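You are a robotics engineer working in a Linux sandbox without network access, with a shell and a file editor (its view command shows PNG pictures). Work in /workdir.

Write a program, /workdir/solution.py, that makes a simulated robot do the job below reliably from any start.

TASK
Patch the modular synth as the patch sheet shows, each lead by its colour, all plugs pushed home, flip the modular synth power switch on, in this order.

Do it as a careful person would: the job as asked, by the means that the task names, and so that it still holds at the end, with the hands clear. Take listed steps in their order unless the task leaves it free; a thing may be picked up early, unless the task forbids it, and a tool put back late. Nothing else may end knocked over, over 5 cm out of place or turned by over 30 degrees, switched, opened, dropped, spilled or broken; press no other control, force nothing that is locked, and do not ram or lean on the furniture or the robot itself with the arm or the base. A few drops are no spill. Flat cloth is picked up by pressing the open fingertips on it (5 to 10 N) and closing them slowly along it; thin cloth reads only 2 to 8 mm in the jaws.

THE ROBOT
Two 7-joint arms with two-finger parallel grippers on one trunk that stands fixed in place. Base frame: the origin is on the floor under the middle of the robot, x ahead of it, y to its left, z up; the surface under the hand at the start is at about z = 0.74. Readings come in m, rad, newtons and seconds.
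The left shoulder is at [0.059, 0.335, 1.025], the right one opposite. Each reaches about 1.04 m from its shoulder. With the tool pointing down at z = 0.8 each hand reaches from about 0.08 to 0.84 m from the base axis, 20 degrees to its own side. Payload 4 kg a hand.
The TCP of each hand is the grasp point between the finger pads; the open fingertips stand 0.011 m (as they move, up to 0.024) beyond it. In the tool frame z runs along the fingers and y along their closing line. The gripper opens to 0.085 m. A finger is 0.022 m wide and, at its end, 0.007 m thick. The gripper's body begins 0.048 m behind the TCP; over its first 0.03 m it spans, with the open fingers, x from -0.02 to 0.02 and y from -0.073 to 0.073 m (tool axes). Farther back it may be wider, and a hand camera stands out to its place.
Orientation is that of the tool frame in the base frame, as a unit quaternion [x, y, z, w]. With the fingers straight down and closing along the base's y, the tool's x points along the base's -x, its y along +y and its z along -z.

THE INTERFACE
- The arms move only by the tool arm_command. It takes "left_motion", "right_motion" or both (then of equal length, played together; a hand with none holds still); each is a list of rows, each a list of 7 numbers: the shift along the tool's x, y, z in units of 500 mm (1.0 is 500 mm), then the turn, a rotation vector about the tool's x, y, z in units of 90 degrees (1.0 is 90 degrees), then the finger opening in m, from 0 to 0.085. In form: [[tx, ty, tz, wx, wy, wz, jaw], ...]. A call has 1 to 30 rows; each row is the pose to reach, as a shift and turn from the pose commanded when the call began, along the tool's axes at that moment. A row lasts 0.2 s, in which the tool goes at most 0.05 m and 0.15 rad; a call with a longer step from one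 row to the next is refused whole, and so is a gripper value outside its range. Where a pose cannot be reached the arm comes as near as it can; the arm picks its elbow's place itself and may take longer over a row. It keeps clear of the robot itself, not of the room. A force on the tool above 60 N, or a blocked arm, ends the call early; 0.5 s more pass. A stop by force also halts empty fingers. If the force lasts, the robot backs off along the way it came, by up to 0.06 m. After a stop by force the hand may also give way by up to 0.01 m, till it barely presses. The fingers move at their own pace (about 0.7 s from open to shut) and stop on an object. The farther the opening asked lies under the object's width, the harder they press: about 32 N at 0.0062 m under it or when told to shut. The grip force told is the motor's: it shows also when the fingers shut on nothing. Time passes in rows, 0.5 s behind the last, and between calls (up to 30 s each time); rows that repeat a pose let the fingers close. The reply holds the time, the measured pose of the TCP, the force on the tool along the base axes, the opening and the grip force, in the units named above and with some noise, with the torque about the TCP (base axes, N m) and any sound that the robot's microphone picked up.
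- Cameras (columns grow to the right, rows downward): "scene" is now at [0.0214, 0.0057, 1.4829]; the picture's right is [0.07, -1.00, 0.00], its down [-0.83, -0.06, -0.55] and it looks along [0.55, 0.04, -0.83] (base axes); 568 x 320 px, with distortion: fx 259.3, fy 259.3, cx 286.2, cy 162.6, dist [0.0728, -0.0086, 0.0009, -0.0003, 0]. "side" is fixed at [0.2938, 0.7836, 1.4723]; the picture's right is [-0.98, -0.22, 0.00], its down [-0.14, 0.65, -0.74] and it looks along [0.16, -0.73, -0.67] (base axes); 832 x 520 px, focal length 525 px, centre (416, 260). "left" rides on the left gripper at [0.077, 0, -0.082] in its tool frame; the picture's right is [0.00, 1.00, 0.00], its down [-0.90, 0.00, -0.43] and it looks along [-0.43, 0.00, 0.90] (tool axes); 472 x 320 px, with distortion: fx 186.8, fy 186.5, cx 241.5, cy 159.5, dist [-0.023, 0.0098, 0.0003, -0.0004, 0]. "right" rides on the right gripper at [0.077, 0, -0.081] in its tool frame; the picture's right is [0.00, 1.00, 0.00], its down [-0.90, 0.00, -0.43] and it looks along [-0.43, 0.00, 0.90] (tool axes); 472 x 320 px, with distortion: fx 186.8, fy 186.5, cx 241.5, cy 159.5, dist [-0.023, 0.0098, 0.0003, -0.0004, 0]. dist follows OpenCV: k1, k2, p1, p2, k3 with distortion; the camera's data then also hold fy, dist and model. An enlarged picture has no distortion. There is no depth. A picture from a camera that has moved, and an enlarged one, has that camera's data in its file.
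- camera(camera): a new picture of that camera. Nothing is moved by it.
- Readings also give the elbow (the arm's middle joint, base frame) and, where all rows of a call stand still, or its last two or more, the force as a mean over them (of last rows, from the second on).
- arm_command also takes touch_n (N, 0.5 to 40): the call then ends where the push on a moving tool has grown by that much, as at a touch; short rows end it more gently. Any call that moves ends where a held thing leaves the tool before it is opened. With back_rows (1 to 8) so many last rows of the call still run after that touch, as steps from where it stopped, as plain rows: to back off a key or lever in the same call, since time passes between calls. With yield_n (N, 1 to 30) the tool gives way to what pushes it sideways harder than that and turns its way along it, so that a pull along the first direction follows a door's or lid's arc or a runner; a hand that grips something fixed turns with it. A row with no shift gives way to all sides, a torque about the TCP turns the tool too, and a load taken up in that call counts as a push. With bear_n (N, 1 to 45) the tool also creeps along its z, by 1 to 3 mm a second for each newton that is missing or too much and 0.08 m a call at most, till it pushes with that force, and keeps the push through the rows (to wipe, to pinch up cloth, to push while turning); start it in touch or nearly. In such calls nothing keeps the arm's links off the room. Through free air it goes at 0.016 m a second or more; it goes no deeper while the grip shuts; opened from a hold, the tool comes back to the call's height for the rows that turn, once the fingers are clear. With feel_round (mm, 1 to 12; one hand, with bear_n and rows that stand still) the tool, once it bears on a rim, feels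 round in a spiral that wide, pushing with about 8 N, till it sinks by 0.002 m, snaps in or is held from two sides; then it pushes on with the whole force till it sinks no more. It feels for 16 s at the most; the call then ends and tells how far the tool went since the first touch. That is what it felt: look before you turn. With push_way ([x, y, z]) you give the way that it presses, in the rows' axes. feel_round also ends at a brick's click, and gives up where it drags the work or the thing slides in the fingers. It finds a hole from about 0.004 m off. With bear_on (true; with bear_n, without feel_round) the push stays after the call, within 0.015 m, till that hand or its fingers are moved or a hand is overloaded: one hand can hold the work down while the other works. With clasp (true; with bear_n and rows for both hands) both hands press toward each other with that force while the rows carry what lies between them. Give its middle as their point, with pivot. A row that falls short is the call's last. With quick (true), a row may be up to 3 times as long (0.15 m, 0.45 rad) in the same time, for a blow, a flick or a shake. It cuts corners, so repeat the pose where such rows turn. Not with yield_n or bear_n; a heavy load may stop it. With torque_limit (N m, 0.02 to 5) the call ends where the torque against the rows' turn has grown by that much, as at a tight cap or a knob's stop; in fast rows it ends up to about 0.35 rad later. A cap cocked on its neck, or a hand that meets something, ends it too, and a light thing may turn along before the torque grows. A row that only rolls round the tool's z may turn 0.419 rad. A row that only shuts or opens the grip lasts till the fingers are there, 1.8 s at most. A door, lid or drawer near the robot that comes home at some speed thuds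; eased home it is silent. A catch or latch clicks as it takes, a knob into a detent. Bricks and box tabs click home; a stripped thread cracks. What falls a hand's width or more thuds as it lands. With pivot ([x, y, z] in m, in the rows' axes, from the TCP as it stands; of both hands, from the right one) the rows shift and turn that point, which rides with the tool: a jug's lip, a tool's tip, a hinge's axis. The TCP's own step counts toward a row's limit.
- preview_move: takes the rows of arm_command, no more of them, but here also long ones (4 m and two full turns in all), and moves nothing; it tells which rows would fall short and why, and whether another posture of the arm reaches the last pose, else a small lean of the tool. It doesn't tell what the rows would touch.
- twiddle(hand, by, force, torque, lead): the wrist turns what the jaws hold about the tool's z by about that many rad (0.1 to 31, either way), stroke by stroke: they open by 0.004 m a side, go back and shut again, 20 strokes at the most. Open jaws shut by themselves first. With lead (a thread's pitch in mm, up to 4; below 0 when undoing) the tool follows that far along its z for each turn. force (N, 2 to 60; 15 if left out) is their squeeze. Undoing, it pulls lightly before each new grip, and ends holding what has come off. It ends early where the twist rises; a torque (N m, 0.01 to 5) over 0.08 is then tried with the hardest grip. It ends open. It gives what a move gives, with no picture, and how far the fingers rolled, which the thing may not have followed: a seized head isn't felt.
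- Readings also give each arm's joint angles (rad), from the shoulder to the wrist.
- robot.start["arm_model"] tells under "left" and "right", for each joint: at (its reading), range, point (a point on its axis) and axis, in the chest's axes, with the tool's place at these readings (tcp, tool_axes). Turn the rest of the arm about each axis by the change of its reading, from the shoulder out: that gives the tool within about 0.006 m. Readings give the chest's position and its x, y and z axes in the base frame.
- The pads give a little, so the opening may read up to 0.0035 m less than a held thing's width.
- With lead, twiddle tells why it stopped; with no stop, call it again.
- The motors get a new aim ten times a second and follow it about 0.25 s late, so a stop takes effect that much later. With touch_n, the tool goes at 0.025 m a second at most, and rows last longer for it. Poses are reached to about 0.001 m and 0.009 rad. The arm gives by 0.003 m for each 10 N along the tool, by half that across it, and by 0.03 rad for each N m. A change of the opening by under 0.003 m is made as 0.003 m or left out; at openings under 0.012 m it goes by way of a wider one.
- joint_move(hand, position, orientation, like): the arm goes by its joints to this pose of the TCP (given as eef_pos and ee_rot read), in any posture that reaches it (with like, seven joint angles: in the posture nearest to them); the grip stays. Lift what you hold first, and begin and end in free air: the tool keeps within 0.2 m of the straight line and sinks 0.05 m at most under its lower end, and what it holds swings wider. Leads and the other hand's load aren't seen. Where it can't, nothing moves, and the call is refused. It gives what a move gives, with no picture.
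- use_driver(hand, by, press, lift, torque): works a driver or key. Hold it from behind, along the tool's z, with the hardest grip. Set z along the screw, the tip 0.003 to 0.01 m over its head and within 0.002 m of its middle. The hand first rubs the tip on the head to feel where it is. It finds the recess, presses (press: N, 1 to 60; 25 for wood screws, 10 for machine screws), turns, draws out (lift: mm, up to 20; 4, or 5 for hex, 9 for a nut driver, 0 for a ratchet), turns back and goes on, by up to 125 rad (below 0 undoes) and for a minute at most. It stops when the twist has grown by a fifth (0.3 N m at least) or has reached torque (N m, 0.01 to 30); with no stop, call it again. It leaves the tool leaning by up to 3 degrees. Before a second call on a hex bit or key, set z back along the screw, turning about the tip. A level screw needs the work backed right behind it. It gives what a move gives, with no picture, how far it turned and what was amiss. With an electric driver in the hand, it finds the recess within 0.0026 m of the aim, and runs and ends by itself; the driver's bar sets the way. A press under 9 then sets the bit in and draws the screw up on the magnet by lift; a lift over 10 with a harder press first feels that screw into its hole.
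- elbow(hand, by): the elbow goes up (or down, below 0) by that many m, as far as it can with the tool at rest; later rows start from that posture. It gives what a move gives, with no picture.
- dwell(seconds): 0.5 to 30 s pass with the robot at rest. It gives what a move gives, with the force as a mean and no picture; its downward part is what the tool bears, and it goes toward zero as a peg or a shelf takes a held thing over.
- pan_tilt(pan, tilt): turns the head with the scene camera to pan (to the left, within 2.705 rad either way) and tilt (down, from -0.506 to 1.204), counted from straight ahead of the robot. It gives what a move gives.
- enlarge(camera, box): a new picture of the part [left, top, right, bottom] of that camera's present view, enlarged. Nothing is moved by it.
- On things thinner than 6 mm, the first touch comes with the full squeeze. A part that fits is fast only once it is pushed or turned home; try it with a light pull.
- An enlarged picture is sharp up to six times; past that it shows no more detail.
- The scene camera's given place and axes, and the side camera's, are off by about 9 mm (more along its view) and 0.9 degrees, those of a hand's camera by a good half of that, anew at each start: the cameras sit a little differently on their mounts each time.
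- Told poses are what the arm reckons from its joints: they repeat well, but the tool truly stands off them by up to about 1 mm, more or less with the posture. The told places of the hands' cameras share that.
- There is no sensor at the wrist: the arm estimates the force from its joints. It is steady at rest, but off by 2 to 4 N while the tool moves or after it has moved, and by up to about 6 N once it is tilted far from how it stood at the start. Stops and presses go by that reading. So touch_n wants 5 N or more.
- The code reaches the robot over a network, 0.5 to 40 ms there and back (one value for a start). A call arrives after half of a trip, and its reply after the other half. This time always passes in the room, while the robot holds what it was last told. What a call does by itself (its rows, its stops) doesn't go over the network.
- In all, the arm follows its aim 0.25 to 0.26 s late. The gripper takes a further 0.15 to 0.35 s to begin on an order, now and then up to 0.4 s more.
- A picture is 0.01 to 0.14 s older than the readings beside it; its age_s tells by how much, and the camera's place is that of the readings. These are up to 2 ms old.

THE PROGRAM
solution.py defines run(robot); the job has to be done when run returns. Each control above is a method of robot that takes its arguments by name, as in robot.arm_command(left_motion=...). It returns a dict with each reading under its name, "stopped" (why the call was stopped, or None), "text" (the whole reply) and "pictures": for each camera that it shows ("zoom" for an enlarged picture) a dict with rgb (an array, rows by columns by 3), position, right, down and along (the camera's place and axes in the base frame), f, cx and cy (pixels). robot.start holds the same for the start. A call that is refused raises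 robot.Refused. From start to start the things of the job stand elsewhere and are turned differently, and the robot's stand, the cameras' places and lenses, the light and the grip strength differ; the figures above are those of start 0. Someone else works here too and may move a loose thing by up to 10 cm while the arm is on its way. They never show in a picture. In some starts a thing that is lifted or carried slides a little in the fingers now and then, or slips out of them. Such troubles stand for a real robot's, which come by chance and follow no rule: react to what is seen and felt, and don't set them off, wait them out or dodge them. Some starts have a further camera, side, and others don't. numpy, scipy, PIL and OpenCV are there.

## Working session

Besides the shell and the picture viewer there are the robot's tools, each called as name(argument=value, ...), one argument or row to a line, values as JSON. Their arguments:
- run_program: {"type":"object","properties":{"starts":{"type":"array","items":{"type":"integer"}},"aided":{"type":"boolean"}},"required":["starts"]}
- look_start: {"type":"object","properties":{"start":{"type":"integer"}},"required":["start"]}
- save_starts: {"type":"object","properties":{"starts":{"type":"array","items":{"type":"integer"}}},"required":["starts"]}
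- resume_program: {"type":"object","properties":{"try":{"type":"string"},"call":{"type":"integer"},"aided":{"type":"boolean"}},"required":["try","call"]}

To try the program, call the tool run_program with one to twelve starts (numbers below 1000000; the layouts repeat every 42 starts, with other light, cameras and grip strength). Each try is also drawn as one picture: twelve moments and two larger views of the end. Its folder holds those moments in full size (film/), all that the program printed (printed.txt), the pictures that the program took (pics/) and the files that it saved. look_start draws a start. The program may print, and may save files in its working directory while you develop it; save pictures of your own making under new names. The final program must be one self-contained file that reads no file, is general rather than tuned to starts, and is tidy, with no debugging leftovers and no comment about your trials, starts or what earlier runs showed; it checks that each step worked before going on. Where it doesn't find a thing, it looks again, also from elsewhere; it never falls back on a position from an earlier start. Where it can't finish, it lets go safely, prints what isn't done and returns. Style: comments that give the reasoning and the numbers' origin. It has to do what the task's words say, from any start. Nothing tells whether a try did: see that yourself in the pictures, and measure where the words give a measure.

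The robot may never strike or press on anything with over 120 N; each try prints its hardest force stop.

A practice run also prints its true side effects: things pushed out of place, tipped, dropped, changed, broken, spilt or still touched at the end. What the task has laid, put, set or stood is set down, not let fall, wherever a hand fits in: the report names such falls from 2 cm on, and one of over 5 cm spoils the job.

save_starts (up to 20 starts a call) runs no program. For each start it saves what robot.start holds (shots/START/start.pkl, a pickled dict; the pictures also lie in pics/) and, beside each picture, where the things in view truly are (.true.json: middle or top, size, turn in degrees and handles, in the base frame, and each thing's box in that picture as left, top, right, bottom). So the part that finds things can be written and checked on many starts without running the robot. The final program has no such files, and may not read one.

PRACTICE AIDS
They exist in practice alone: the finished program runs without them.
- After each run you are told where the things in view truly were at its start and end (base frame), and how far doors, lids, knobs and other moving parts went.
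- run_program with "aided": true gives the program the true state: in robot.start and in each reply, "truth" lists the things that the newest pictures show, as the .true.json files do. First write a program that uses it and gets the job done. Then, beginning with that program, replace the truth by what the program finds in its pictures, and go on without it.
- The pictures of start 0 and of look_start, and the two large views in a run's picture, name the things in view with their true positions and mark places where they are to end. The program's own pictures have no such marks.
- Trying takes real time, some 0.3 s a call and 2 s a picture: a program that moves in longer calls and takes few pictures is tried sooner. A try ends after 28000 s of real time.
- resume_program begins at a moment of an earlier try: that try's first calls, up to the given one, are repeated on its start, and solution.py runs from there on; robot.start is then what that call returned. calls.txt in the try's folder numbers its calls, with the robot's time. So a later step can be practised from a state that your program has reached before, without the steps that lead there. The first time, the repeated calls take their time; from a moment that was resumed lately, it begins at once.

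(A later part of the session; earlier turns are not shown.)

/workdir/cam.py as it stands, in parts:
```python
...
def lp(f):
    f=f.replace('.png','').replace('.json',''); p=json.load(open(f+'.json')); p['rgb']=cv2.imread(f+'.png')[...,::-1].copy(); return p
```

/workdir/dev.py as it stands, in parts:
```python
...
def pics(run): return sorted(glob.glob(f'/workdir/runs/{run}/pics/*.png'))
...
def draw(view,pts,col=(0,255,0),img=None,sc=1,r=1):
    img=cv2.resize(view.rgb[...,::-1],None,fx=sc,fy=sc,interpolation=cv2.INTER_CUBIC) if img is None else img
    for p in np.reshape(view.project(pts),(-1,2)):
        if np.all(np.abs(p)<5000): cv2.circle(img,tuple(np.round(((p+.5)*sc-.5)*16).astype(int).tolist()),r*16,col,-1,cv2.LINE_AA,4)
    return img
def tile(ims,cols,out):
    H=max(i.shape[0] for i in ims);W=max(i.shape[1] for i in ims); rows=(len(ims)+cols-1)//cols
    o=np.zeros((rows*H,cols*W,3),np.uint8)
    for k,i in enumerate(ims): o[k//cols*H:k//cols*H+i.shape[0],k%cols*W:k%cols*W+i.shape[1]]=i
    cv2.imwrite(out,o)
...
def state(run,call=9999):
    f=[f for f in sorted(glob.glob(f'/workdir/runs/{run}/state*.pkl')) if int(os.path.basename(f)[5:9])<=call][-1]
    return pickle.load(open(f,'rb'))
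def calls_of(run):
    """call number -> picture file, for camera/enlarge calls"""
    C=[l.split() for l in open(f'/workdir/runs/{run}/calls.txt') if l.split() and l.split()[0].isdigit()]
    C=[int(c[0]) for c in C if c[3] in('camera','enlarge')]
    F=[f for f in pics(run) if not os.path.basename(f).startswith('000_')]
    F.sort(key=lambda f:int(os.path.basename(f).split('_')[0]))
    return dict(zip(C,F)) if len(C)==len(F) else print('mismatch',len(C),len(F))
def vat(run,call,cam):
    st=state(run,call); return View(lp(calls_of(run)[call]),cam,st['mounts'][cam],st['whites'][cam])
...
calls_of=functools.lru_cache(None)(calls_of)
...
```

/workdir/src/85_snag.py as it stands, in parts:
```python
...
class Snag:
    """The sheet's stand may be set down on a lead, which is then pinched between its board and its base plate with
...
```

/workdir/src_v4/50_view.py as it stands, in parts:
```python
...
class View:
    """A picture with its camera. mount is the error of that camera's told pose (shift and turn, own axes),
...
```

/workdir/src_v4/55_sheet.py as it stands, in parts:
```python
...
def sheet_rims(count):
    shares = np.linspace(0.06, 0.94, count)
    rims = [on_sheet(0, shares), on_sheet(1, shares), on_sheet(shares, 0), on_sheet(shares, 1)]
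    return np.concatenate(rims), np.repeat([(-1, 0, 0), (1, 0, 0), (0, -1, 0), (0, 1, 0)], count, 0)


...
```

View /workdir/v/a.png

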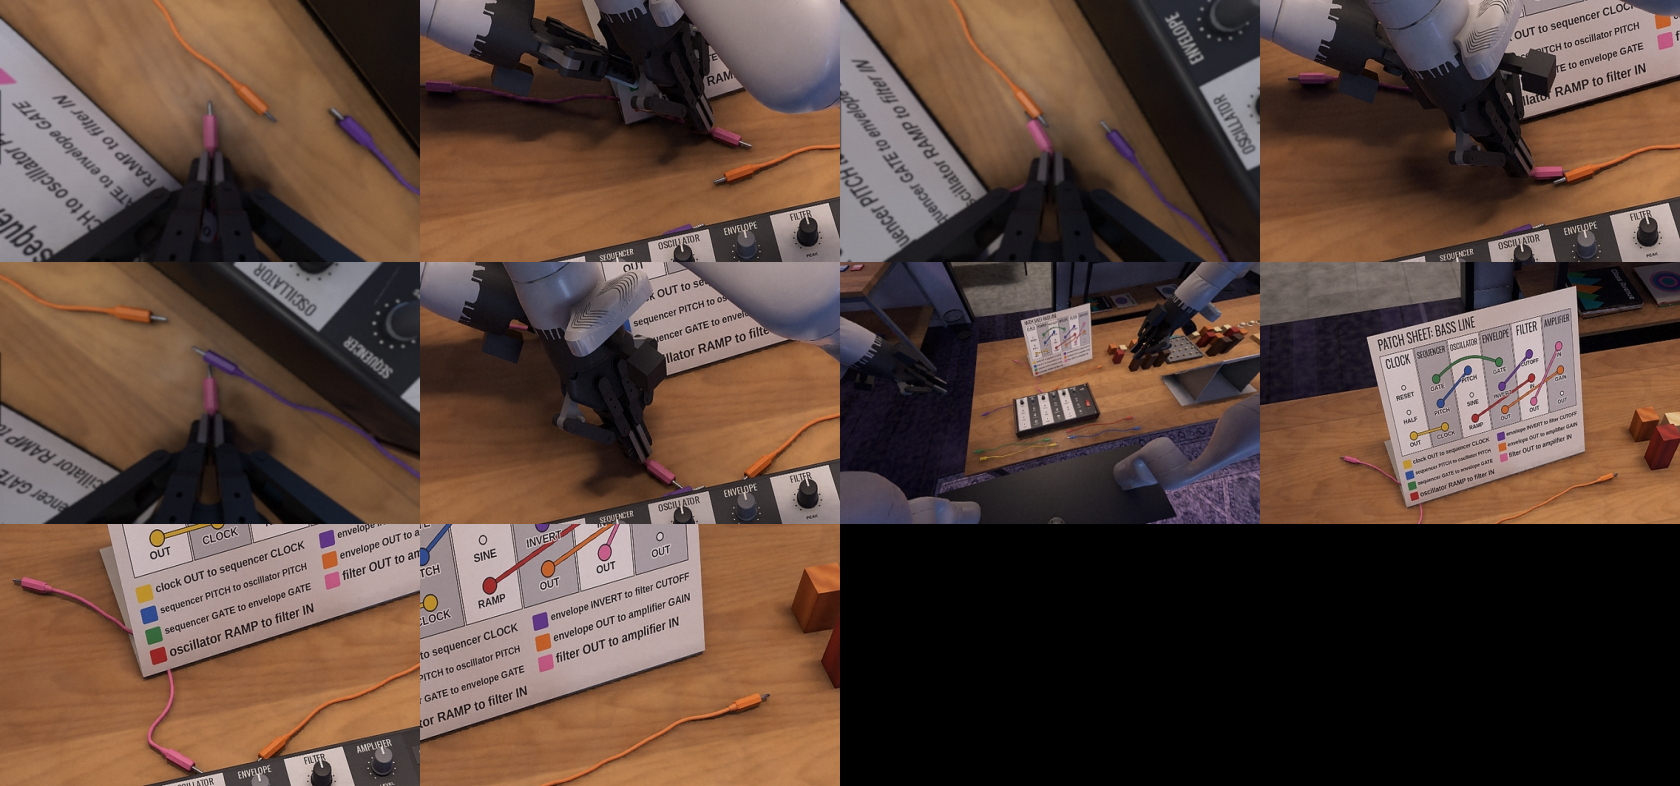

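```bash
cd /workdir && export OMP_NUM_THREADS=1
python - <<'E'
from dev import *
st=state('040_start8',77); foot,axes=st['sheet']
F=[f for f in pics('041_start8') if '000_' not in f]; print([os.path.basename(f) for f in F])
ims=[]
for f,cam in ((F[1],'right'),(F[3],'right'),(F[0],'left')):
    v=View(lp(f),cam,st['mounts'][cam],st['whites'][cam])
    loc,_=sheet_rims(200)
    ims.append(draw(v,foot+loc@axes,(0,255,0),sc=1.7))
    print(v.p, v.size)
tile(ims,2,'v/a.png')
E
```

```text
['100_left.png', '101_right.png', '102_zoom.png', '103_zoom.png', '104_zoom.png', '106_zoom.png', '107_zoom.png', '108_zoom.png', '110_zoom.png', '111_zoom.png', '112_zoom.png', '114_zoom.png', '115_zoom.png', '116_zoom.png']
[0.757  0.126  0.8894] [472 320]
[0.757  0.126  0.8894] [472 319]
[0.6135 0.3461 0.8165] [472 320]
```

View /workdir/v/a.png

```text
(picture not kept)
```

```bash
cd /workdir && export OMP_NUM_THREADS=1
python - <<'E'
from dev import *
run='040_start8'; C=calls_of(run); print([(k,os.path.basename(f)) for k,f in C.items() if 38<k<95])
st=state(run,77); foot,axes=st['sheet']
ims=[]
for k in sorted(C):
    if 46<k<77:
        p=lp(C[k]); cam=min(('left','right'),key=lambda c:0) 
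        pos=np.array(p['position']); cam='scene' if pos[2]>1.3 else ('right' if k<58 else 'left')
        v=vat(run,k,cam); loc,_=sheet_rims(200)
        ims.append(draw(v,foot+loc@axes,(0,255,0),sc=1.2)); print(k,cam)
tile(ims,2,'v/a.png')
E
```

```text
[(41, '052_scene.png'), (42, '053_zoom.png'), (43, '054_zoom.png'), (44, '055_zoom.png'), (45, '056_zoom.png'), (46, '057_zoom.png'), (50, '063_zoom.png'), (52, '065_zoom.png'), (62, '078_zoom.png'), (64, '080_zoom.png'), (78, '097_zoom.png'), (92, '113_zoom.png')]
50 right
52 right
62 left
64 left
```

View /workdir/v/a.png

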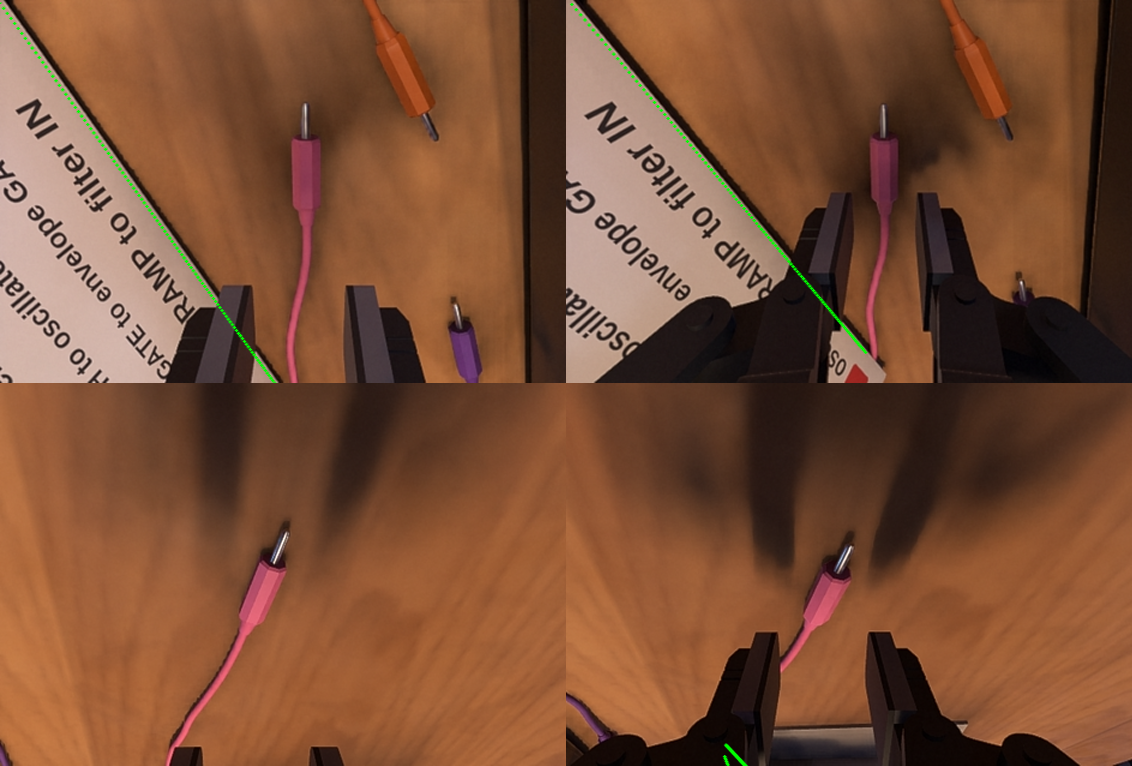

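```bash
cd /workdir && cat build.sh && wc -l src/* && cat src/85_snag.py
```

```text
#!/bin/sh
# build.sh [extra files]: concatenates src/ (and extras) into solution.py
cd /workdir && cat src/[0-9]*.py "$@" > solution.py && python -m py_compile solution.py
    54 src/00_head.py
    56 src/05_dev.py
    57 src/10_math.py
    79 src/20_kin.py
   163 src/30_room.py
   211 src/40_hand.py
   215 src/50_view.py
    75 src/55_sheet.py
   211 src/60_plug.py
    65 src/70_eyes.py
   127 src/72_survey.py
    65 src/75_grips.py
   150 src/78_sight.py
   451 src/80_lead.py
   214 src/85_snag.py
   195 src/90_job.py
  2388 total
# ---------------------------------------------------------------- a lead under the sheet's stand

class Snag:
    """The sheet's stand may be set down on a lead, which is then pinched between its board and its base plate with
    10 to 20 N of friction, while the stand itself slides at 2 N and would be tipped over by lifting the lead.
    Pulled by one end, the cable only runs through that seam as through an eyelet. So the holder keeps the inner plug
    at the stand's corner and stops the board's edge with the same fingers, and the puller draws the outer plug away:
    the cable then works sideways along the seam and out at the corner."""

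    def __init__(self, job):
        self.job, self.room = job, job.room
        self.lead = self.crossing = None
        foot, axes = self.room.sheet
        self.up, self.front = axes[1], unit(axes[2] * [1, 1, 0])
        for self.puller in job.hands.values():
            self.holder, self.out = self.puller.other, -self.puller.side * axes[0]
            self.corner = foot + SHEET[0] / 2 * self.out - 0.003 * UP       # at a lying cable's height
            self.colours = self.find()
            if self.colours:
                break

    def find(self):
        """The colours that go in under the board's front and come out behind its corner. A thin cable's blurred
        edges pass for the neighbouring colour too; its plug will settle that."""
        behind = self.corner + np.linspace(0.012, 0.022, 6)[:, None, None] * self.out - np.arange(0.004, 0.07, 0.001)[:, None] * self.front
        before = self.corner + np.linspace(0.002, 0.007, 6)[:, None, None] * self.front - np.arange(0, 0.2, 0.001)[:, None] * self.out
        view = self.job.eyes.zoom("scene", np.concatenate([behind, before], 1).reshape(-1, 3))
        log("snag", {c: round(float(min(view.sample(spots, view.masks[c]).max(1).mean() for spots in (behind, before))), 2) for c in self.job.patch})
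        colours = [colour for colour in self.job.patch
                   if all(view.sample(spots, view.masks[colour]).max(1).mean() > 0.6 for spots in (behind, before))]
        if colours:
            inside = np.max([view.sample(before, view.masks[colour]) for colour in colours], (0, 1))
            self.crossing = before[0, (inside > 0.8 * inside.max()).argmax()]
            log("crossing", colours, norm(self.crossing - self.corner))
        return colours

    def plug_near(self, hand, near, way):
        """(plug, colour) of the plug that lies that way from the corner; near the board it may show only to the hand's camera."""
        for camera in ("scene", hand.name):
            if camera != "scene":
                hand.fly_to([self.job.eyes.facing(hand, near, attitude(-hand.side * np.radians(turn), np.radians(tilt)), 0.3)
                             for turn in (20, 0, 40) for tilt in (45, 60, 30)])
            found = [(score, plug, colour) for colour in self.colours
                     for score, _, plug in Sight(self.job, colour).on_table(camera, [self.room.panel.local(near)[:2]])
                     if way * (plug.foot - self.corner) @ self.out > 0 > way * (plug.foot - self.corner) @ self.front]
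            if found:
                return max(found, key=lambda item: item[0])[1:]
        raise Trouble("a plug of the lead under the stand is not to be seen")

    def tail(self, plug):
        return norm(plug.at(-BODY) - self.crossing)

    def in_line(self, grip, way, length, turn=0.0, pitch=0.0, roll=0.0):
        """The pose that holds a plug just over the table, its cable leaving so far that way from the crossing."""
        axis = np.cos(pitch) * (np.cos(turn) * way + np.sin(turn) * self.front) - np.sin(pitch) * UP
        plug = Plug(self.crossing + length * way + (0.014 + 0.03 * pitch) * UP + BODY * unit(axis), unit(axis))
        return pose_for(plug, grip, -np.cos(roll) * UP - np.sin(roll) * self.front)

    # -- planning

    def stops(self):
        """Options (cost, poses) for the holder's fingers to reach 16 mm past the board's edge. They come round it high and
        wide, where there is room, and end low: there they stand near the line of the pull and the stand does not swing round."""
        options = []
        for turn, tilt, side in itertools.product((15, 30, 45), (45, 55, 35, 65), (1, -1)):
            axes = attitude(np.arctan2(self.front[1], self.front[0]) + self.puller.side * np.radians(turn), -np.radians(tilt)) * [side, side, 1]
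            pose = Pose(self.corner + 0.04 * self.up + 0.016 * self.out - (fingertip(0) - 0.016) * axes[:, 2], axes)
            wide = shifted(pose, 0.03 * self.up + 0.014 * self.out)
            poses = [shifted(wide, -0.04 * axes[:, 2]), wide, shifted(pose, 0.03 * self.up), pose]
            planned = self.holder.plan(poses[:2], alone_from=0, skip="sheet")
            if planned and len(self.holder.chain.postures(pose)):
                options.append((turn / 6 + 0.3 * planned[0], poses))
        return options

    def anchors(self, inner):
        """Options (cost, poses, Hold, stop, pay-out) to take the inner plug to a stop, its cable leaving towards the front.
        Where the cable is too short for that, it is first drawn further through the seam."""
        options = []
        for (cost, come, hold), (more, stop) in itertools.product(self.lead.holds(self.holder, inner, True), self.stops()):
            plug = hold.grip.to_room(stop[-1])
            if plug.axis @ self.front > -0.3 or min(plug.at(PIN)[2], plug.at(-BODY - RELIEF)[2]) < self.room.table + 0.006:
                continue
            lifted = shifted(come[1], 0.015 * UP)
            inside = np.clip(self.tail(inner) - 0.1, 0, 0.1)
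            half_way = Pose(self.crossing - inside * self.out + 0.045 * self.front + 0.05 * UP, stop[0].R)
            short = max(self.tail(hold.grip.to_room(pose)) for pose in [half_way] + stop) + 0.008 - self.tail(inner)
            for slant in (45, 30) if short > 0 else (0,):
                way = -np.cos(np.radians(slant)) * self.out + np.sin(np.radians(slant)) * self.front
                # Drawn aslant, the cable also drifts inwards along the seam, by about a third of the way.
                pay = [self.in_line(hold.grip, way, self.tail(inner) + length, roll=0.3) for length in (-0.008, 1.3 * short)] if slant else []
                options.append((cost + more + (45 - slant) / 15, come + [lifted] + pay + [half_way] + stop[:2], hold, [half_way] + stop, pay))
        return options

    def pulls(self, outer, way, stop):
        """Options (cost, poses, Hold) to swing the outer plug into the way of the pull, and draw it till the cable is straight.
        A plug turned across the pull is held by the fingers' form, and does not slide out at 24 N as one in line does."""
        holder = hand_outline(np.array([pose.p for pose in stop]), np.array([pose.R for pose in stop]), 2 * PLUG_RADIUS)
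        lengths = (self.tail(outer) - 0.003, norm(self.crossing - self.corner) + CABLE + 0.015)
        options = []
        for cost, come, hold in self.lead.holds(self.puller, outer, True, PICK_GRIPS + ((115, False), (115, True)), bare=0.002):
            for turn, pitch, roll in itertools.product((0.8, 0), (0, 0.3, 0.6, 0.9), (0, 0.3, 0.6)):
                poses = [self.in_line(hold.grip, way, length, turn, pitch, roll) for length in lengths]
                middles, radii = hand_outline(poses[0].p[None], poses[0].R[None], 2 * PLUG_RADIUS)
                room = apart(*holder, middles[0], radii).min()
                if room > -0.002 and all(len(self.puller.chain.postures(pose)) for pose in poses):
                    options.append((cost - 3 * turn + 4 * pitch + 2 * roll + 200 * max(0, 0.025 - room),
                                    come + [shifted(come[1], 0.012 * UP)] + poses, hold))
        return options

    # -- doing it

    def haul(self, hand, way, far_enough):
        """In steps of 12 mm and with 27 N at most, then take the load off. Tells whether it got far enough."""
        unloaded = hand.force
        for _ in range(35):
            moved = hand.nudge(0.012 * way, step=0.004, rest=2)
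            done = far_enough()
            log("pull", round((unloaded - hand.force) @ way, 1), hand.gap, hand.other.force, done)
            if done or not moved or (unloaded - hand.force) @ way > 27:
                break
        hand.nudge(-0.0015 * max((unloaded - hand.force) @ way, 0) * way)      # the two arms give 1.5 mm a newton
        return done

    def pay_out(self, poses):
        """The puller pinches the board by its edge, 20 mm deep, while the holder draws the cable through."""
        hand, options = self.puller, []
        for tilt, side in itertools.product(np.radians((35, 50, 20)), (1, -1)):
            ahead = -np.cos(tilt) * self.out - np.sin(tilt) * self.up
            axes = frame(ahead, side * np.cross(self.room.sheet[1][2], ahead))
            pose = Pose(self.corner + 0.045 * self.up - 0.02 * self.out - fingertip(0) * ahead, axes)
            options.append((len(options) / 4, [shifted(pose, -0.1 * ahead), shifted(pose, -0.05 * ahead)], pose))
        self.holder.slide(poses[0], step=0.01)
        planned = hand.best_plan(options, skip="sheet")
        if not planned:
            raise Trouble("the stand cannot be held")
        _, postures, (_, come, pose) = planned
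        hand.fly(postures[0])
        hand.grip(0.036)
        hand.slide(pose, step=0.015)
        hand.grip(0)
        log("pinch", hand.gap, hand.force, pose.R[:, 2])
        way = unit(poses[1].p - poses[0].p)
        done = EMPTY < hand.gap and self.haul(self.holder, way, lambda: (self.holder.pose.p - poses[1].p - hand.pose.p + pose.p) @ way > 0)
        hand.grip(0.036)
        hand.slide(come[0])
        if not done:
            raise Trouble("the cable does not come through under the stand")

    def set_down(self, hand, plug):
        options = []
        for roll in (0, 0.3, -0.3):
            pose = pose_for(Plug(np.r_[plug.foot[:2], self.room.table + PLUG_RADIUS + 0.002], plug.axis), hand.held, turns(plug.axis, roll) @ -UP)
            options.append((abs(roll), [shifted(pose, 0.02 * UP), pose]))
        planned = hand.best_plan(options, 1, from_here=True, skip="sheet")
        if planned:
            hand.trace(planned[1])
        self.lead.let_go(hand)
        self.job.withdraw(hand)
        self.job.park(hand)

    def free(self):
        puller, holder = self.puller, self.holder
        self.room.berth = 0
        outer, colour = self.plug_near(puller, self.corner + 0.08 * self.out, 1)
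        self.colours, self.lead = [colour], Lead(self.job, colour, self.job.patch[colour])
        inner = self.plug_near(holder, self.crossing - 0.13 * self.out + 0.04 * self.front, -1)[0]
        log("plugs", colour, self.tail(outer), self.tail(inner))
        way = unit(self.out - 0.15 * self.front)     # from the crossing through the stop, so as not to swing the stand
        anchors = self.anchors(inner)
        for _ in range(6):
            anchor = holder.best_plan(anchors, alone_from=0, skip="sheet")
            pull = anchor and puller.best_plan(self.pulls(outer, way, anchor[2][3]), alone_from=0)
            if pull or not anchor:
                break
            anchors = [option for option in anchors if option[3][-1] is not anchor[2][3][-1]]
        if not pull:
            raise Trouble("the lead under the stand cannot be reached")
        _, _, hold, stop, pay = anchor[2]
        log("anchor", anchor[0], *hold[2:], stop[-1].R[:, 2], hold.grip.to_room(stop[-1]), len(pay))
        log("draw", pull[0], *pull[2][2][2:], pull[2][1][3].R[:, 2], pull[2][2].grip.to_room(pull[2][1][3]).axis)
        self.job.park(puller)
        self.lead.take(anchor[1][0], hold)
        holder.nudge(0.015 * UP)
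        if pay:
            checkpoint(self.job, "pay")  #DEV
            self.pay_out(pay)
            self.job.eyes.zoom("scene", lattice(self.corner, (0.1, 0.2, 0.02), 0.02))  #DEV
        self.lead.take(pull[1][0], pull[2][2])
        puller.nudge(0.012 * UP)
        puller.slide(pull[2][1][3], step=0.01)
        planned = holder.plan(stop[:3], from_here=True, skip="sheet", alone_from=0)
        if not planned:
            raise Trouble("the stand cannot be stopped")
        holder.trace(planned[1])
        for pose in stop[3:]:
            holder.correct(pose)
        checkpoint(self.job, "held")  #DEV
        self.job.eyes.zoom("scene", lattice(self.corner, (0.1, 0.2, 0.02), 0.02))  #DEV

        def straight():
            ends = [hand.held.to_room(hand.pose).at(-BODY) for hand in (puller, holder)]
            log("span", norm(ends[0] - ends[1]))
            return norm(ends[0] - ends[1]) > CABLE - 0.003

        freed = self.haul(puller, way, straight)
        self.job.eyes.zoom("scene", lattice(self.corner, (0.1, 0.2, 0.02), 0.02))  #DEV
        puller.nudge(-0.08 * way)
        for pose in stop[3:0:-1]:
            holder.slide(pose, step=0.015)
        # A lead that is still caught must stay within the cable's reach of the corner.
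        self.set_down(puller, Plug(self.corner + 0.14 * self.out + (0.04 if freed else -0.03) * self.front, way))
        holder.slide(stop[0], step=0.015)
        self.set_down(holder, inner if freed else Plug(self.corner + 0.035 * self.front + BODY * inner.axis, inner.axis))
        self.job.eyes.zoom("scene", lattice(self.corner, (0.1, 0.2, 0.02), 0.02))  #DEV
```

```bash
cd /workdir && cat src/90_job.py && cat src_v4/85_snag.py
```

```text
# ---------------------------------------------------------------- the job

def patching_order(patch):
    """Leads whose jacks lie behind those of others come first, as the hands come from the front."""
    left, order = dict(patch), []

    def shuts_in(colour):
        behind = sum(c == column and r < row for column, row in left[colour] for jacks in left.values() for c, r in jacks)
        return behind, sum(row for _, row in left[colour])

    while left:
        order.append(min(left, key=shuts_in))
        del left[order[-1]]
    return order


class Job:
    def __init__(self, robot):
        self.robot, self.reading, self.room = robot, robot.start, Room()
        self.hands = {name: Hand(self, name) for name in ("left", "right")}
        left, right = self.hands.values()
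        left.other, right.other = right, left
        self.survey = Survey(self)
        self.random = np.random.default_rng(0)
        self.patch = {}
        self.troubles = 0       # with the present lead
        self.last_trouble = None
        self.heard = Counter()
        self.pulled = 0         # pops that are accounted for
        self.home = set()       # jacks whose plugs are right in
        self.powered = False

    def call(self, control, **arguments):
        try:
            reply = getattr(self.robot, control)(**arguments)
        except self.robot.Refused as refusal:
            raise Trouble(f"{control} was refused ({refusal})")
        self.reading = {**self.reading, **reply}
        sounds = reply["text"].partition("heard")[2].split("\n")[0]
        self.heard.update(sound for sound in ("snap", "pop", "click") if sound in sounds)
        LOG[0] = self.reading["time_s"]  #DEV
        if sounds: log("HEARD", sounds)  #DEV
        if reply["stopped"] and "touch" not in str(arguments) and "feel" not in str(arguments): log("STOPPED", reply["stopped"])  #DEV
        return reply

    def attempt(self, step, *arguments):
        try:
            step(*arguments)
            return True
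        except Trouble as trouble:
            log("TROUBLE", trouble)
            self.last_trouble = trouble
            return False

    def ranked(self, options):
        """Options (cost, ...), cheapest first. After troubles the costs are shaken up, so as to try other ways."""
        return sorted(((cost + self.random.uniform(0, max(0, self.troubles - 1)), *rest) for cost, *rest in options),
                      key=lambda option: option[0])

    def park(self, hand):
        """Beside the synth and out of the head camera's way, turned as it will be to catch a plug."""
        x, y = (0.42, 0.0) if self.room.panel is None else self.room.panel.place([0.04, -0.08, 0])[:2]
        place = np.array([np.clip(x, 0.36, 0.45), 0.6 * y + 0.33 * hand.side, 1.12])
        if norm(hand.pose.p - place) > 0.03:
            hand.fly_to([Pose(place, attitude(-hand.side * np.radians(degrees), np.radians(20))) for degrees in (80, 55, 20)])

    def withdraw(self, hand):
        """Up and back, out from between the leads."""
        rise = self.room.table + 0.27 - hand.pose.p[2]
        if rise > 0.01:
            planned = hand.best_plan([(k, [shifted(hand.pose, share * rise * (UP - back * hand.pose.R[:, 2] * [1, 1, 0]))])
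                                      for k, (share, back) in enumerate(itertools.product((1, 0.6), (0.4, 0, 1, -0.4)))], 1, from_here=True)
            if planned:
                hand.trace(planned[1])
            else:
                hand.nudge(0.05 * UP)

    def collect_hands(self):
        """After a trouble: empty hands open and come away, and the synth is looked for anew."""
        for hand in self.hands.values():
            if hand.gap < EMPTY:
                hand.held = None
        for hand in self.hands.values():
            if hand.held is None:
                hand.grip(max(hand.jaw, JAW_NARROW))
                if hand.pose.p[2] < self.room.table + 0.3:
                    hand.nudge(-0.04 * hand.aim.R[:, 2])
                    self.withdraw(hand)
        if self.patch:
            self.survey.follow_synth()

    def clear_hands(self):
        for hand in self.hands.values():
            hand.grip(JAW_NARROW)
            self.withdraw(hand)
            self.park(hand)

    def prepare(self):
        self.clear_hands()
        self.survey.find_synth()
        self.survey.calibrate()
        self.patch = self.survey.read_patch()

    def free_leads(self):
        """Best before any lead is plugged, as the arms reach low across the synth for this. Tells whether all lie free."""
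        for turn in range(4):
            self.clear_hands()
            self.survey.follow_sheet()
            snag = Snag(self)
            if not snag.colours:
                return True
            if turn < 3 and not self.attempt(snag.free):
                for hand in self.hands.values():
                    hand.held = None
                self.collect_hands()
            self.room.berth = SHEET_BERTH
        return False

    def inspect(self):
        """A plug that is pulled from its spring pops. Where that was heard and not meant, or a plug is seen to stand
        well proud, those that are not seen to be home are struck off, to be pressed in or plugged anew."""
        self.clear_hands()
        self.survey.follow_synth()
        popped, self.pulled = self.heard["pop"] > self.pulled, self.heard["pop"]
        for column in (0, 3):
            views = self.eyes.zooms(lattice(self.room.panel.jack((column + 1, 1)) + 0.02 * UP, (0.05, 0.08, 0.03), 0.01))
            for jack in [jack for jack in self.home if column <= jack[0] < column + 3]:
                heights = Sight(self, self.room.plugged[jack]).standing(views, jack)
                # One view's height may be 3 mm off.
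                if (not heights or np.median(heights) > 0.0025) if popped else (len(heights) > 1 and min(heights) > 0.004):
                    log("STRUCK", jack, heights)
                    self.home.remove(jack)

    def switch_on(self):
        """Press the rocker's far end, marked ON, with the edge of the shut fingertips. It stands 13 mm over the panel
        and clicks down to 7 mm; no switch takes over 40 N."""
        hand, panel = self.hands["right"], self.room.panel
        spot, options = panel.place([ROCKER[0], ROCKER[1] + 0.01, 0.03]), []
        for degrees, tilt in itertools.product((90, 70, 110, 50, 30, 0), (20, 30, 10)):
            axes = attitude(panel.yaw + np.radians(degrees), np.radians(tilt))
            pose = Pose(spot - axes @ [PAD - 0.001, 0, fingertip(0)], axes)
            options.append((abs(degrees - 90) / 20 + abs(tilt - 20) / 20, [shifted(pose, 0.15 * UP - 0.03 * axes[:, 2] * [1, 1, 0]), pose]))
        planned = hand.best_plan(options)
        if not planned:
            raise Trouble("the power switch cannot be reached")
        hand.fly(planned[1][0])
        hand.grip(0)
        hand.trace(planned[1])
        hand.nudge(-0.013 * UP, touch_n=6)
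        hand.drive(-UP, hand.pose.p[2] - planned[2][1][1].p[2] + 0.026, 45, "click")
        hand.slide(planned[2][1][1])
        self.withdraw(hand)
        self.park(hand)
        if not self.survey.lamp_lit():
            raise Trouble("the power lamp is not lit")
        self.powered = True

    def unpatched(self):
        return [colour for colour in patching_order(self.patch)[:N_LEADS] if not self.home.issuperset(self.patch[colour])]

    def work(self):
        if not restore(self):  #DEV
          if not any(self.attempt(self.prepare) for _ in range(3)):
            return
          checkpoint(self, "prepared")  #DEV
          self.attempt(self.free_leads)
          if not N_LEADS: return  #DEV
        for _ in range(3):
            for colour in self.unpatched():
                log("=====", colour)
                Lead(self, colour, self.patch[colour]).patch()
                if self.heard["pop"] > self.pulled:
                    break       # mend that before more leads shut it in
            self.attempt(self.inspect)
            if not self.unpatched():
                break
        # The power comes last, so it stays off while the patch is not whole.
        for self.troubles in range(4):
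            if self.unpatched() or self.attempt(self.switch_on):
                break
            self.attempt(self.collect_hands)


def run(robot):
    robot = Counted(robot)  #DEV
    job = Job(robot)
    job.work()
    job.attempt(job.clear_hands)
    if not job.powered:
        leads = ", ".join(job.unpatched() if job.patch else ["all"]) or "none"
        print(f"Not done: the power is not seen to be on; leads still to be patched: {leads}. Last trouble: {job.last_trouble}.")
    job.eyes.look("scene")  #DEV
    job.eyes.zooms(job.room.panel.place(lattice(np.array([0.04, 0, 0.03]), (0.2, 0.1, 0.06), 0.02)))  #DEV
    log("END", job.powered, job.heard)  #DEV
# ---------------------------------------------------------------- a lead under the sheet's stand

class Snag:
    """The sheet's stand may be set down on a lead, which is then pinched between its board and its base plate with
    10 to 20 N of friction. The stand slides at 2 N and would be tipped over by lifting the lead, so one hand stops
    the board's edge while the other draws the lead along the seam and out at the corner."""

    def __init__(self, job):
        self.job, self.room = job, job.room
        self.hand = self.crossing = self.lead = None    # the hand is the one on the side where the lead comes out
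        self.colours = self.find()

    def seam(self, hand):
        """The stand's corner on this hand's side, at a cable's height; the way out along the seam; the way to the front."""
        foot, axes = self.room.sheet
        out = -hand.side * axes[0]
        return foot + SHEET[0] / 2 * out - 0.003 * UP, out, unit(axes[2] * [1, 1, 0])

    def find(self):
        """The colours that go in under the board's front and come out behind its corner. A thin cable's blurred
        edges pass for the neighbouring colour too; its plug will settle that."""
        for hand in self.job.hands.values():
            corner, out, front = self.seam(hand)
            behind = corner + np.linspace(0.012, 0.022, 6)[:, None, None] * out - np.arange(0.004, 0.07, 0.001)[:, None] * front
            before = corner + np.linspace(0.002, 0.007, 6)[:, None, None] * front - np.arange(0, 0.2, 0.001)[:, None] * out
            view = self.job.eyes.zoom("scene", np.concatenate([behind, before], 1).reshape(-1, 3))
            log("snag", {c: round(float(min(view.sample(spots, view.masks[c]).max(1).mean() for spots in (behind, before))), 2) for c in self.job.patch})
            colours = [colour for colour in self.job.patch
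                       if all(view.sample(spots, view.masks[colour]).max(1).mean() > 0.6 for spots in (behind, before))]
            if colours:
                inside = np.max([view.sample(before, view.masks[colour]) for colour in colours], (0, 1))
                self.hand, self.crossing = hand, before[0, (inside > 0.8 * inside.max()).argmax()]
                log("crossing", colours, norm(self.crossing - corner))
                return colours
        return []

    def outer_plug(self):
        """The plug behind the line of the seam; near the board it may show only to the hand's own camera."""
        hand, (corner, out, front) = self.hand, self.seam(self.hand)
        near = corner + 0.08 * out
        for camera in ("scene", hand.name):
            if camera != "scene":
                hand.fly_to([self.job.eyes.facing(hand, near, attitude(-hand.side * np.radians(turn), np.radians(tilt)), 0.3)
                             for turn in (20, 0, 40) for tilt in (45, 60, 30)])
            found = [(score, plug, colour) for colour in self.colours
                     for score, _, plug in Sight(self.job, colour).on_table(camera, [self.room.panel.local(near)[:2]])
                     if (plug.foot - corner) @ out > 0 > (plug.foot - corner) @ front]
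            if found:
                return max(found, key=lambda item: item[0])[1:]
        raise Trouble("the plug of the lead under the stand is not to be seen")

    def stops(self, hand, stopper):
        """Options (cost, poses) for the stopper's shut fingers beside the edge on this hand's side, reaching 16 mm past it.
        Low down is best: there they stand near the line of the pull and the stand does not swing round."""
        corner, out, front = self.seam(hand)
        options = []
        for up, turn, tilt in itertools.product((0.036, 0.06), (30, 15), (45, 55, 35, 65)):
            axes = attitude(np.arctan2(front[1], front[0]) + hand.side * np.radians(turn), -np.radians(tilt))
            pose = Pose(corner + up * self.room.sheet[1][1] + 0.018 * out - (fingertip(0) - 0.016) * axes[:, 2], axes)
            poses = [shifted(pose, 0.03 * UP - 0.09 * axes[:, 2]), shifted(pose, -0.05 * axes[:, 2]), pose]
            planned = stopper.plan(poses, alone_from=0, skip="sheet")
            if planned:
                options.append((60 * up + 0.3 * planned[0], poses))
        return options

    def pulls(self, hold, way, travel, stops):
        """Options (cost, poses, the stopper's poses) to swing the held plug into the way of the pull and draw it on."""
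        hand, plug, grip = hold[:3]
        start = self.crossing + (norm(plug.at(-BODY) - self.crossing) - 0.005) * way + 0.014 * UP
        options = []
        for pitch, roll in itertools.product((0, 0.25, 0.5), (0, 0.3, 0.6)):
            axis = np.cos(pitch) * way - np.sin(pitch) * UP
            pose = pose_for(Plug(start + BODY * axis + 0.03 * pitch * UP, axis), grip, -np.cos(roll) * UP - np.sin(roll) * self.seam(hand)[2])
            middles, radii = hand_outline(pose.p[None], pose.R[None], 2 * PLUG_RADIUS)
            for cost, poses in stops:
                room = apart(*hand_outline(poses[-1].p[None], poses[-1].R[None], 0), middles[0], radii)[0]
                if room > 0.012:
                    options.append((cost + 4 * pitch + 2 * roll + 200 * max(0, 0.025 - room), [pose, shifted(pose, travel * way)], poses))
        return sorted(options, key=lambda option: option[0])[:2 * len(stops)]

    def draw(self, hand, plug, edge, way, travel):
        """The hand takes the plug and pulls it along the way, while the other one stops the edge on that side."""
        stopper = hand.other
        stops = self.stops(edge, stopper)
        options = [(cost + more, come + [shifted(come[1], 0.012 * UP)] + poses, hold, stop)
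                   for cost, come, hold in self.lead.holds(hand, plug, True, PICK_GRIPS + ((115, False), (115, True)))
                   for more, poses, stop in self.pulls(hold, way, travel, stops)]
        planned = hand.best_plan(options, alone_from=0)
        if not planned:
            raise Trouble("the lead under the stand cannot be reached")
        _, postures, (_, poses, hold, stop) = planned
        log("draw", planned[0], *hold[2:], poses[3].p, poses[3].R[:, 2], stop[2].p, stop[2].R[:, 2])
        self.lead.take(postures[0], hold)
        hand.nudge(0.012 * UP)
        hand.slide(poses[3], step=0.01)
        planned = stopper.plan(stop, alone_from=1, skip="sheet")
        if not planned:
            raise Trouble("the stand cannot be held")
        stopper.fly(planned[1][0])
        stopper.grip(0)
        for pose in stop[1:]:
            stopper.slide(pose, step=0.015)
        checkpoint(self.job, "held")  #DEV
        unloaded, pulls = hand.force, []
        while len(pulls) * 0.012 < travel:
            hand.nudge(0.012 * way, step=0.004, rest=2)
            pulls.append((unloaded - hand.force) @ way)
            log("pull", len(pulls), pulls[-1], hand.gap, stopper.force, (stopper.pose.p - stop[2].p) * 1e3)
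            if pulls[-1] > 24 or len(pulls) > 4 and max(pulls[-4:]) < 4:
                break
        hand.nudge(-0.002 * max(pulls[-1], 0) * way)
        for pose in stop[1::-1]:
            stopper.slide(pose)
        self.job.withdraw(stopper)
        stopper.grip(JAW_NARROW)
        self.job.park(stopper)

    def set_down(self, hand, foot):
        plug = hand.held.to_room(hand.pose)
        axis = unit(plug.axis * [1, 1, 0])
        options = []
        for roll in (0, 0.3, -0.3):
            pose = pose_for(Plug(np.r_[foot[:2], self.room.table + PLUG_RADIUS + 0.002], axis), hand.held, turns(axis, roll) @ -UP)
            options.append((abs(roll), [shifted(pose, 0.015 * UP), pose]))
        planned = hand.best_plan(options, 1, from_here=True)
        if planned:
            for pose in planned[2][1]:
                hand.slide(pose, step=0.015)
        self.lead.let_go(hand)
        self.job.withdraw(hand)
        self.job.park(hand)

    def free(self):
        hand = self.hand
        corner, out, front = self.seam(hand)
        outer, colour = self.outer_plug()
        self.lead = Lead(self.job, colour, self.job.patch[colour])
        log("outer", colour, outer)
        travel = CABLE + BODY - norm(outer.at(-BODY) - self.crossing)
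        self.draw(hand, outer, hand, unit(out - 0.04 * front), travel)
        reach = min((hand.held.to_room(hand.pose).foot - corner) @ out, max((outer.foot - corner) @ out, 0.14))
        self.job.eyes.zoom("scene", lattice(corner, (0.1, 0.2, 0.02), 0.02))  #DEV
        self.set_down(hand, corner + reach * out + 0.02 * front)
        self.job.eyes.zoom("scene", lattice(corner, (0.1, 0.2, 0.02), 0.02))  #DEV
```

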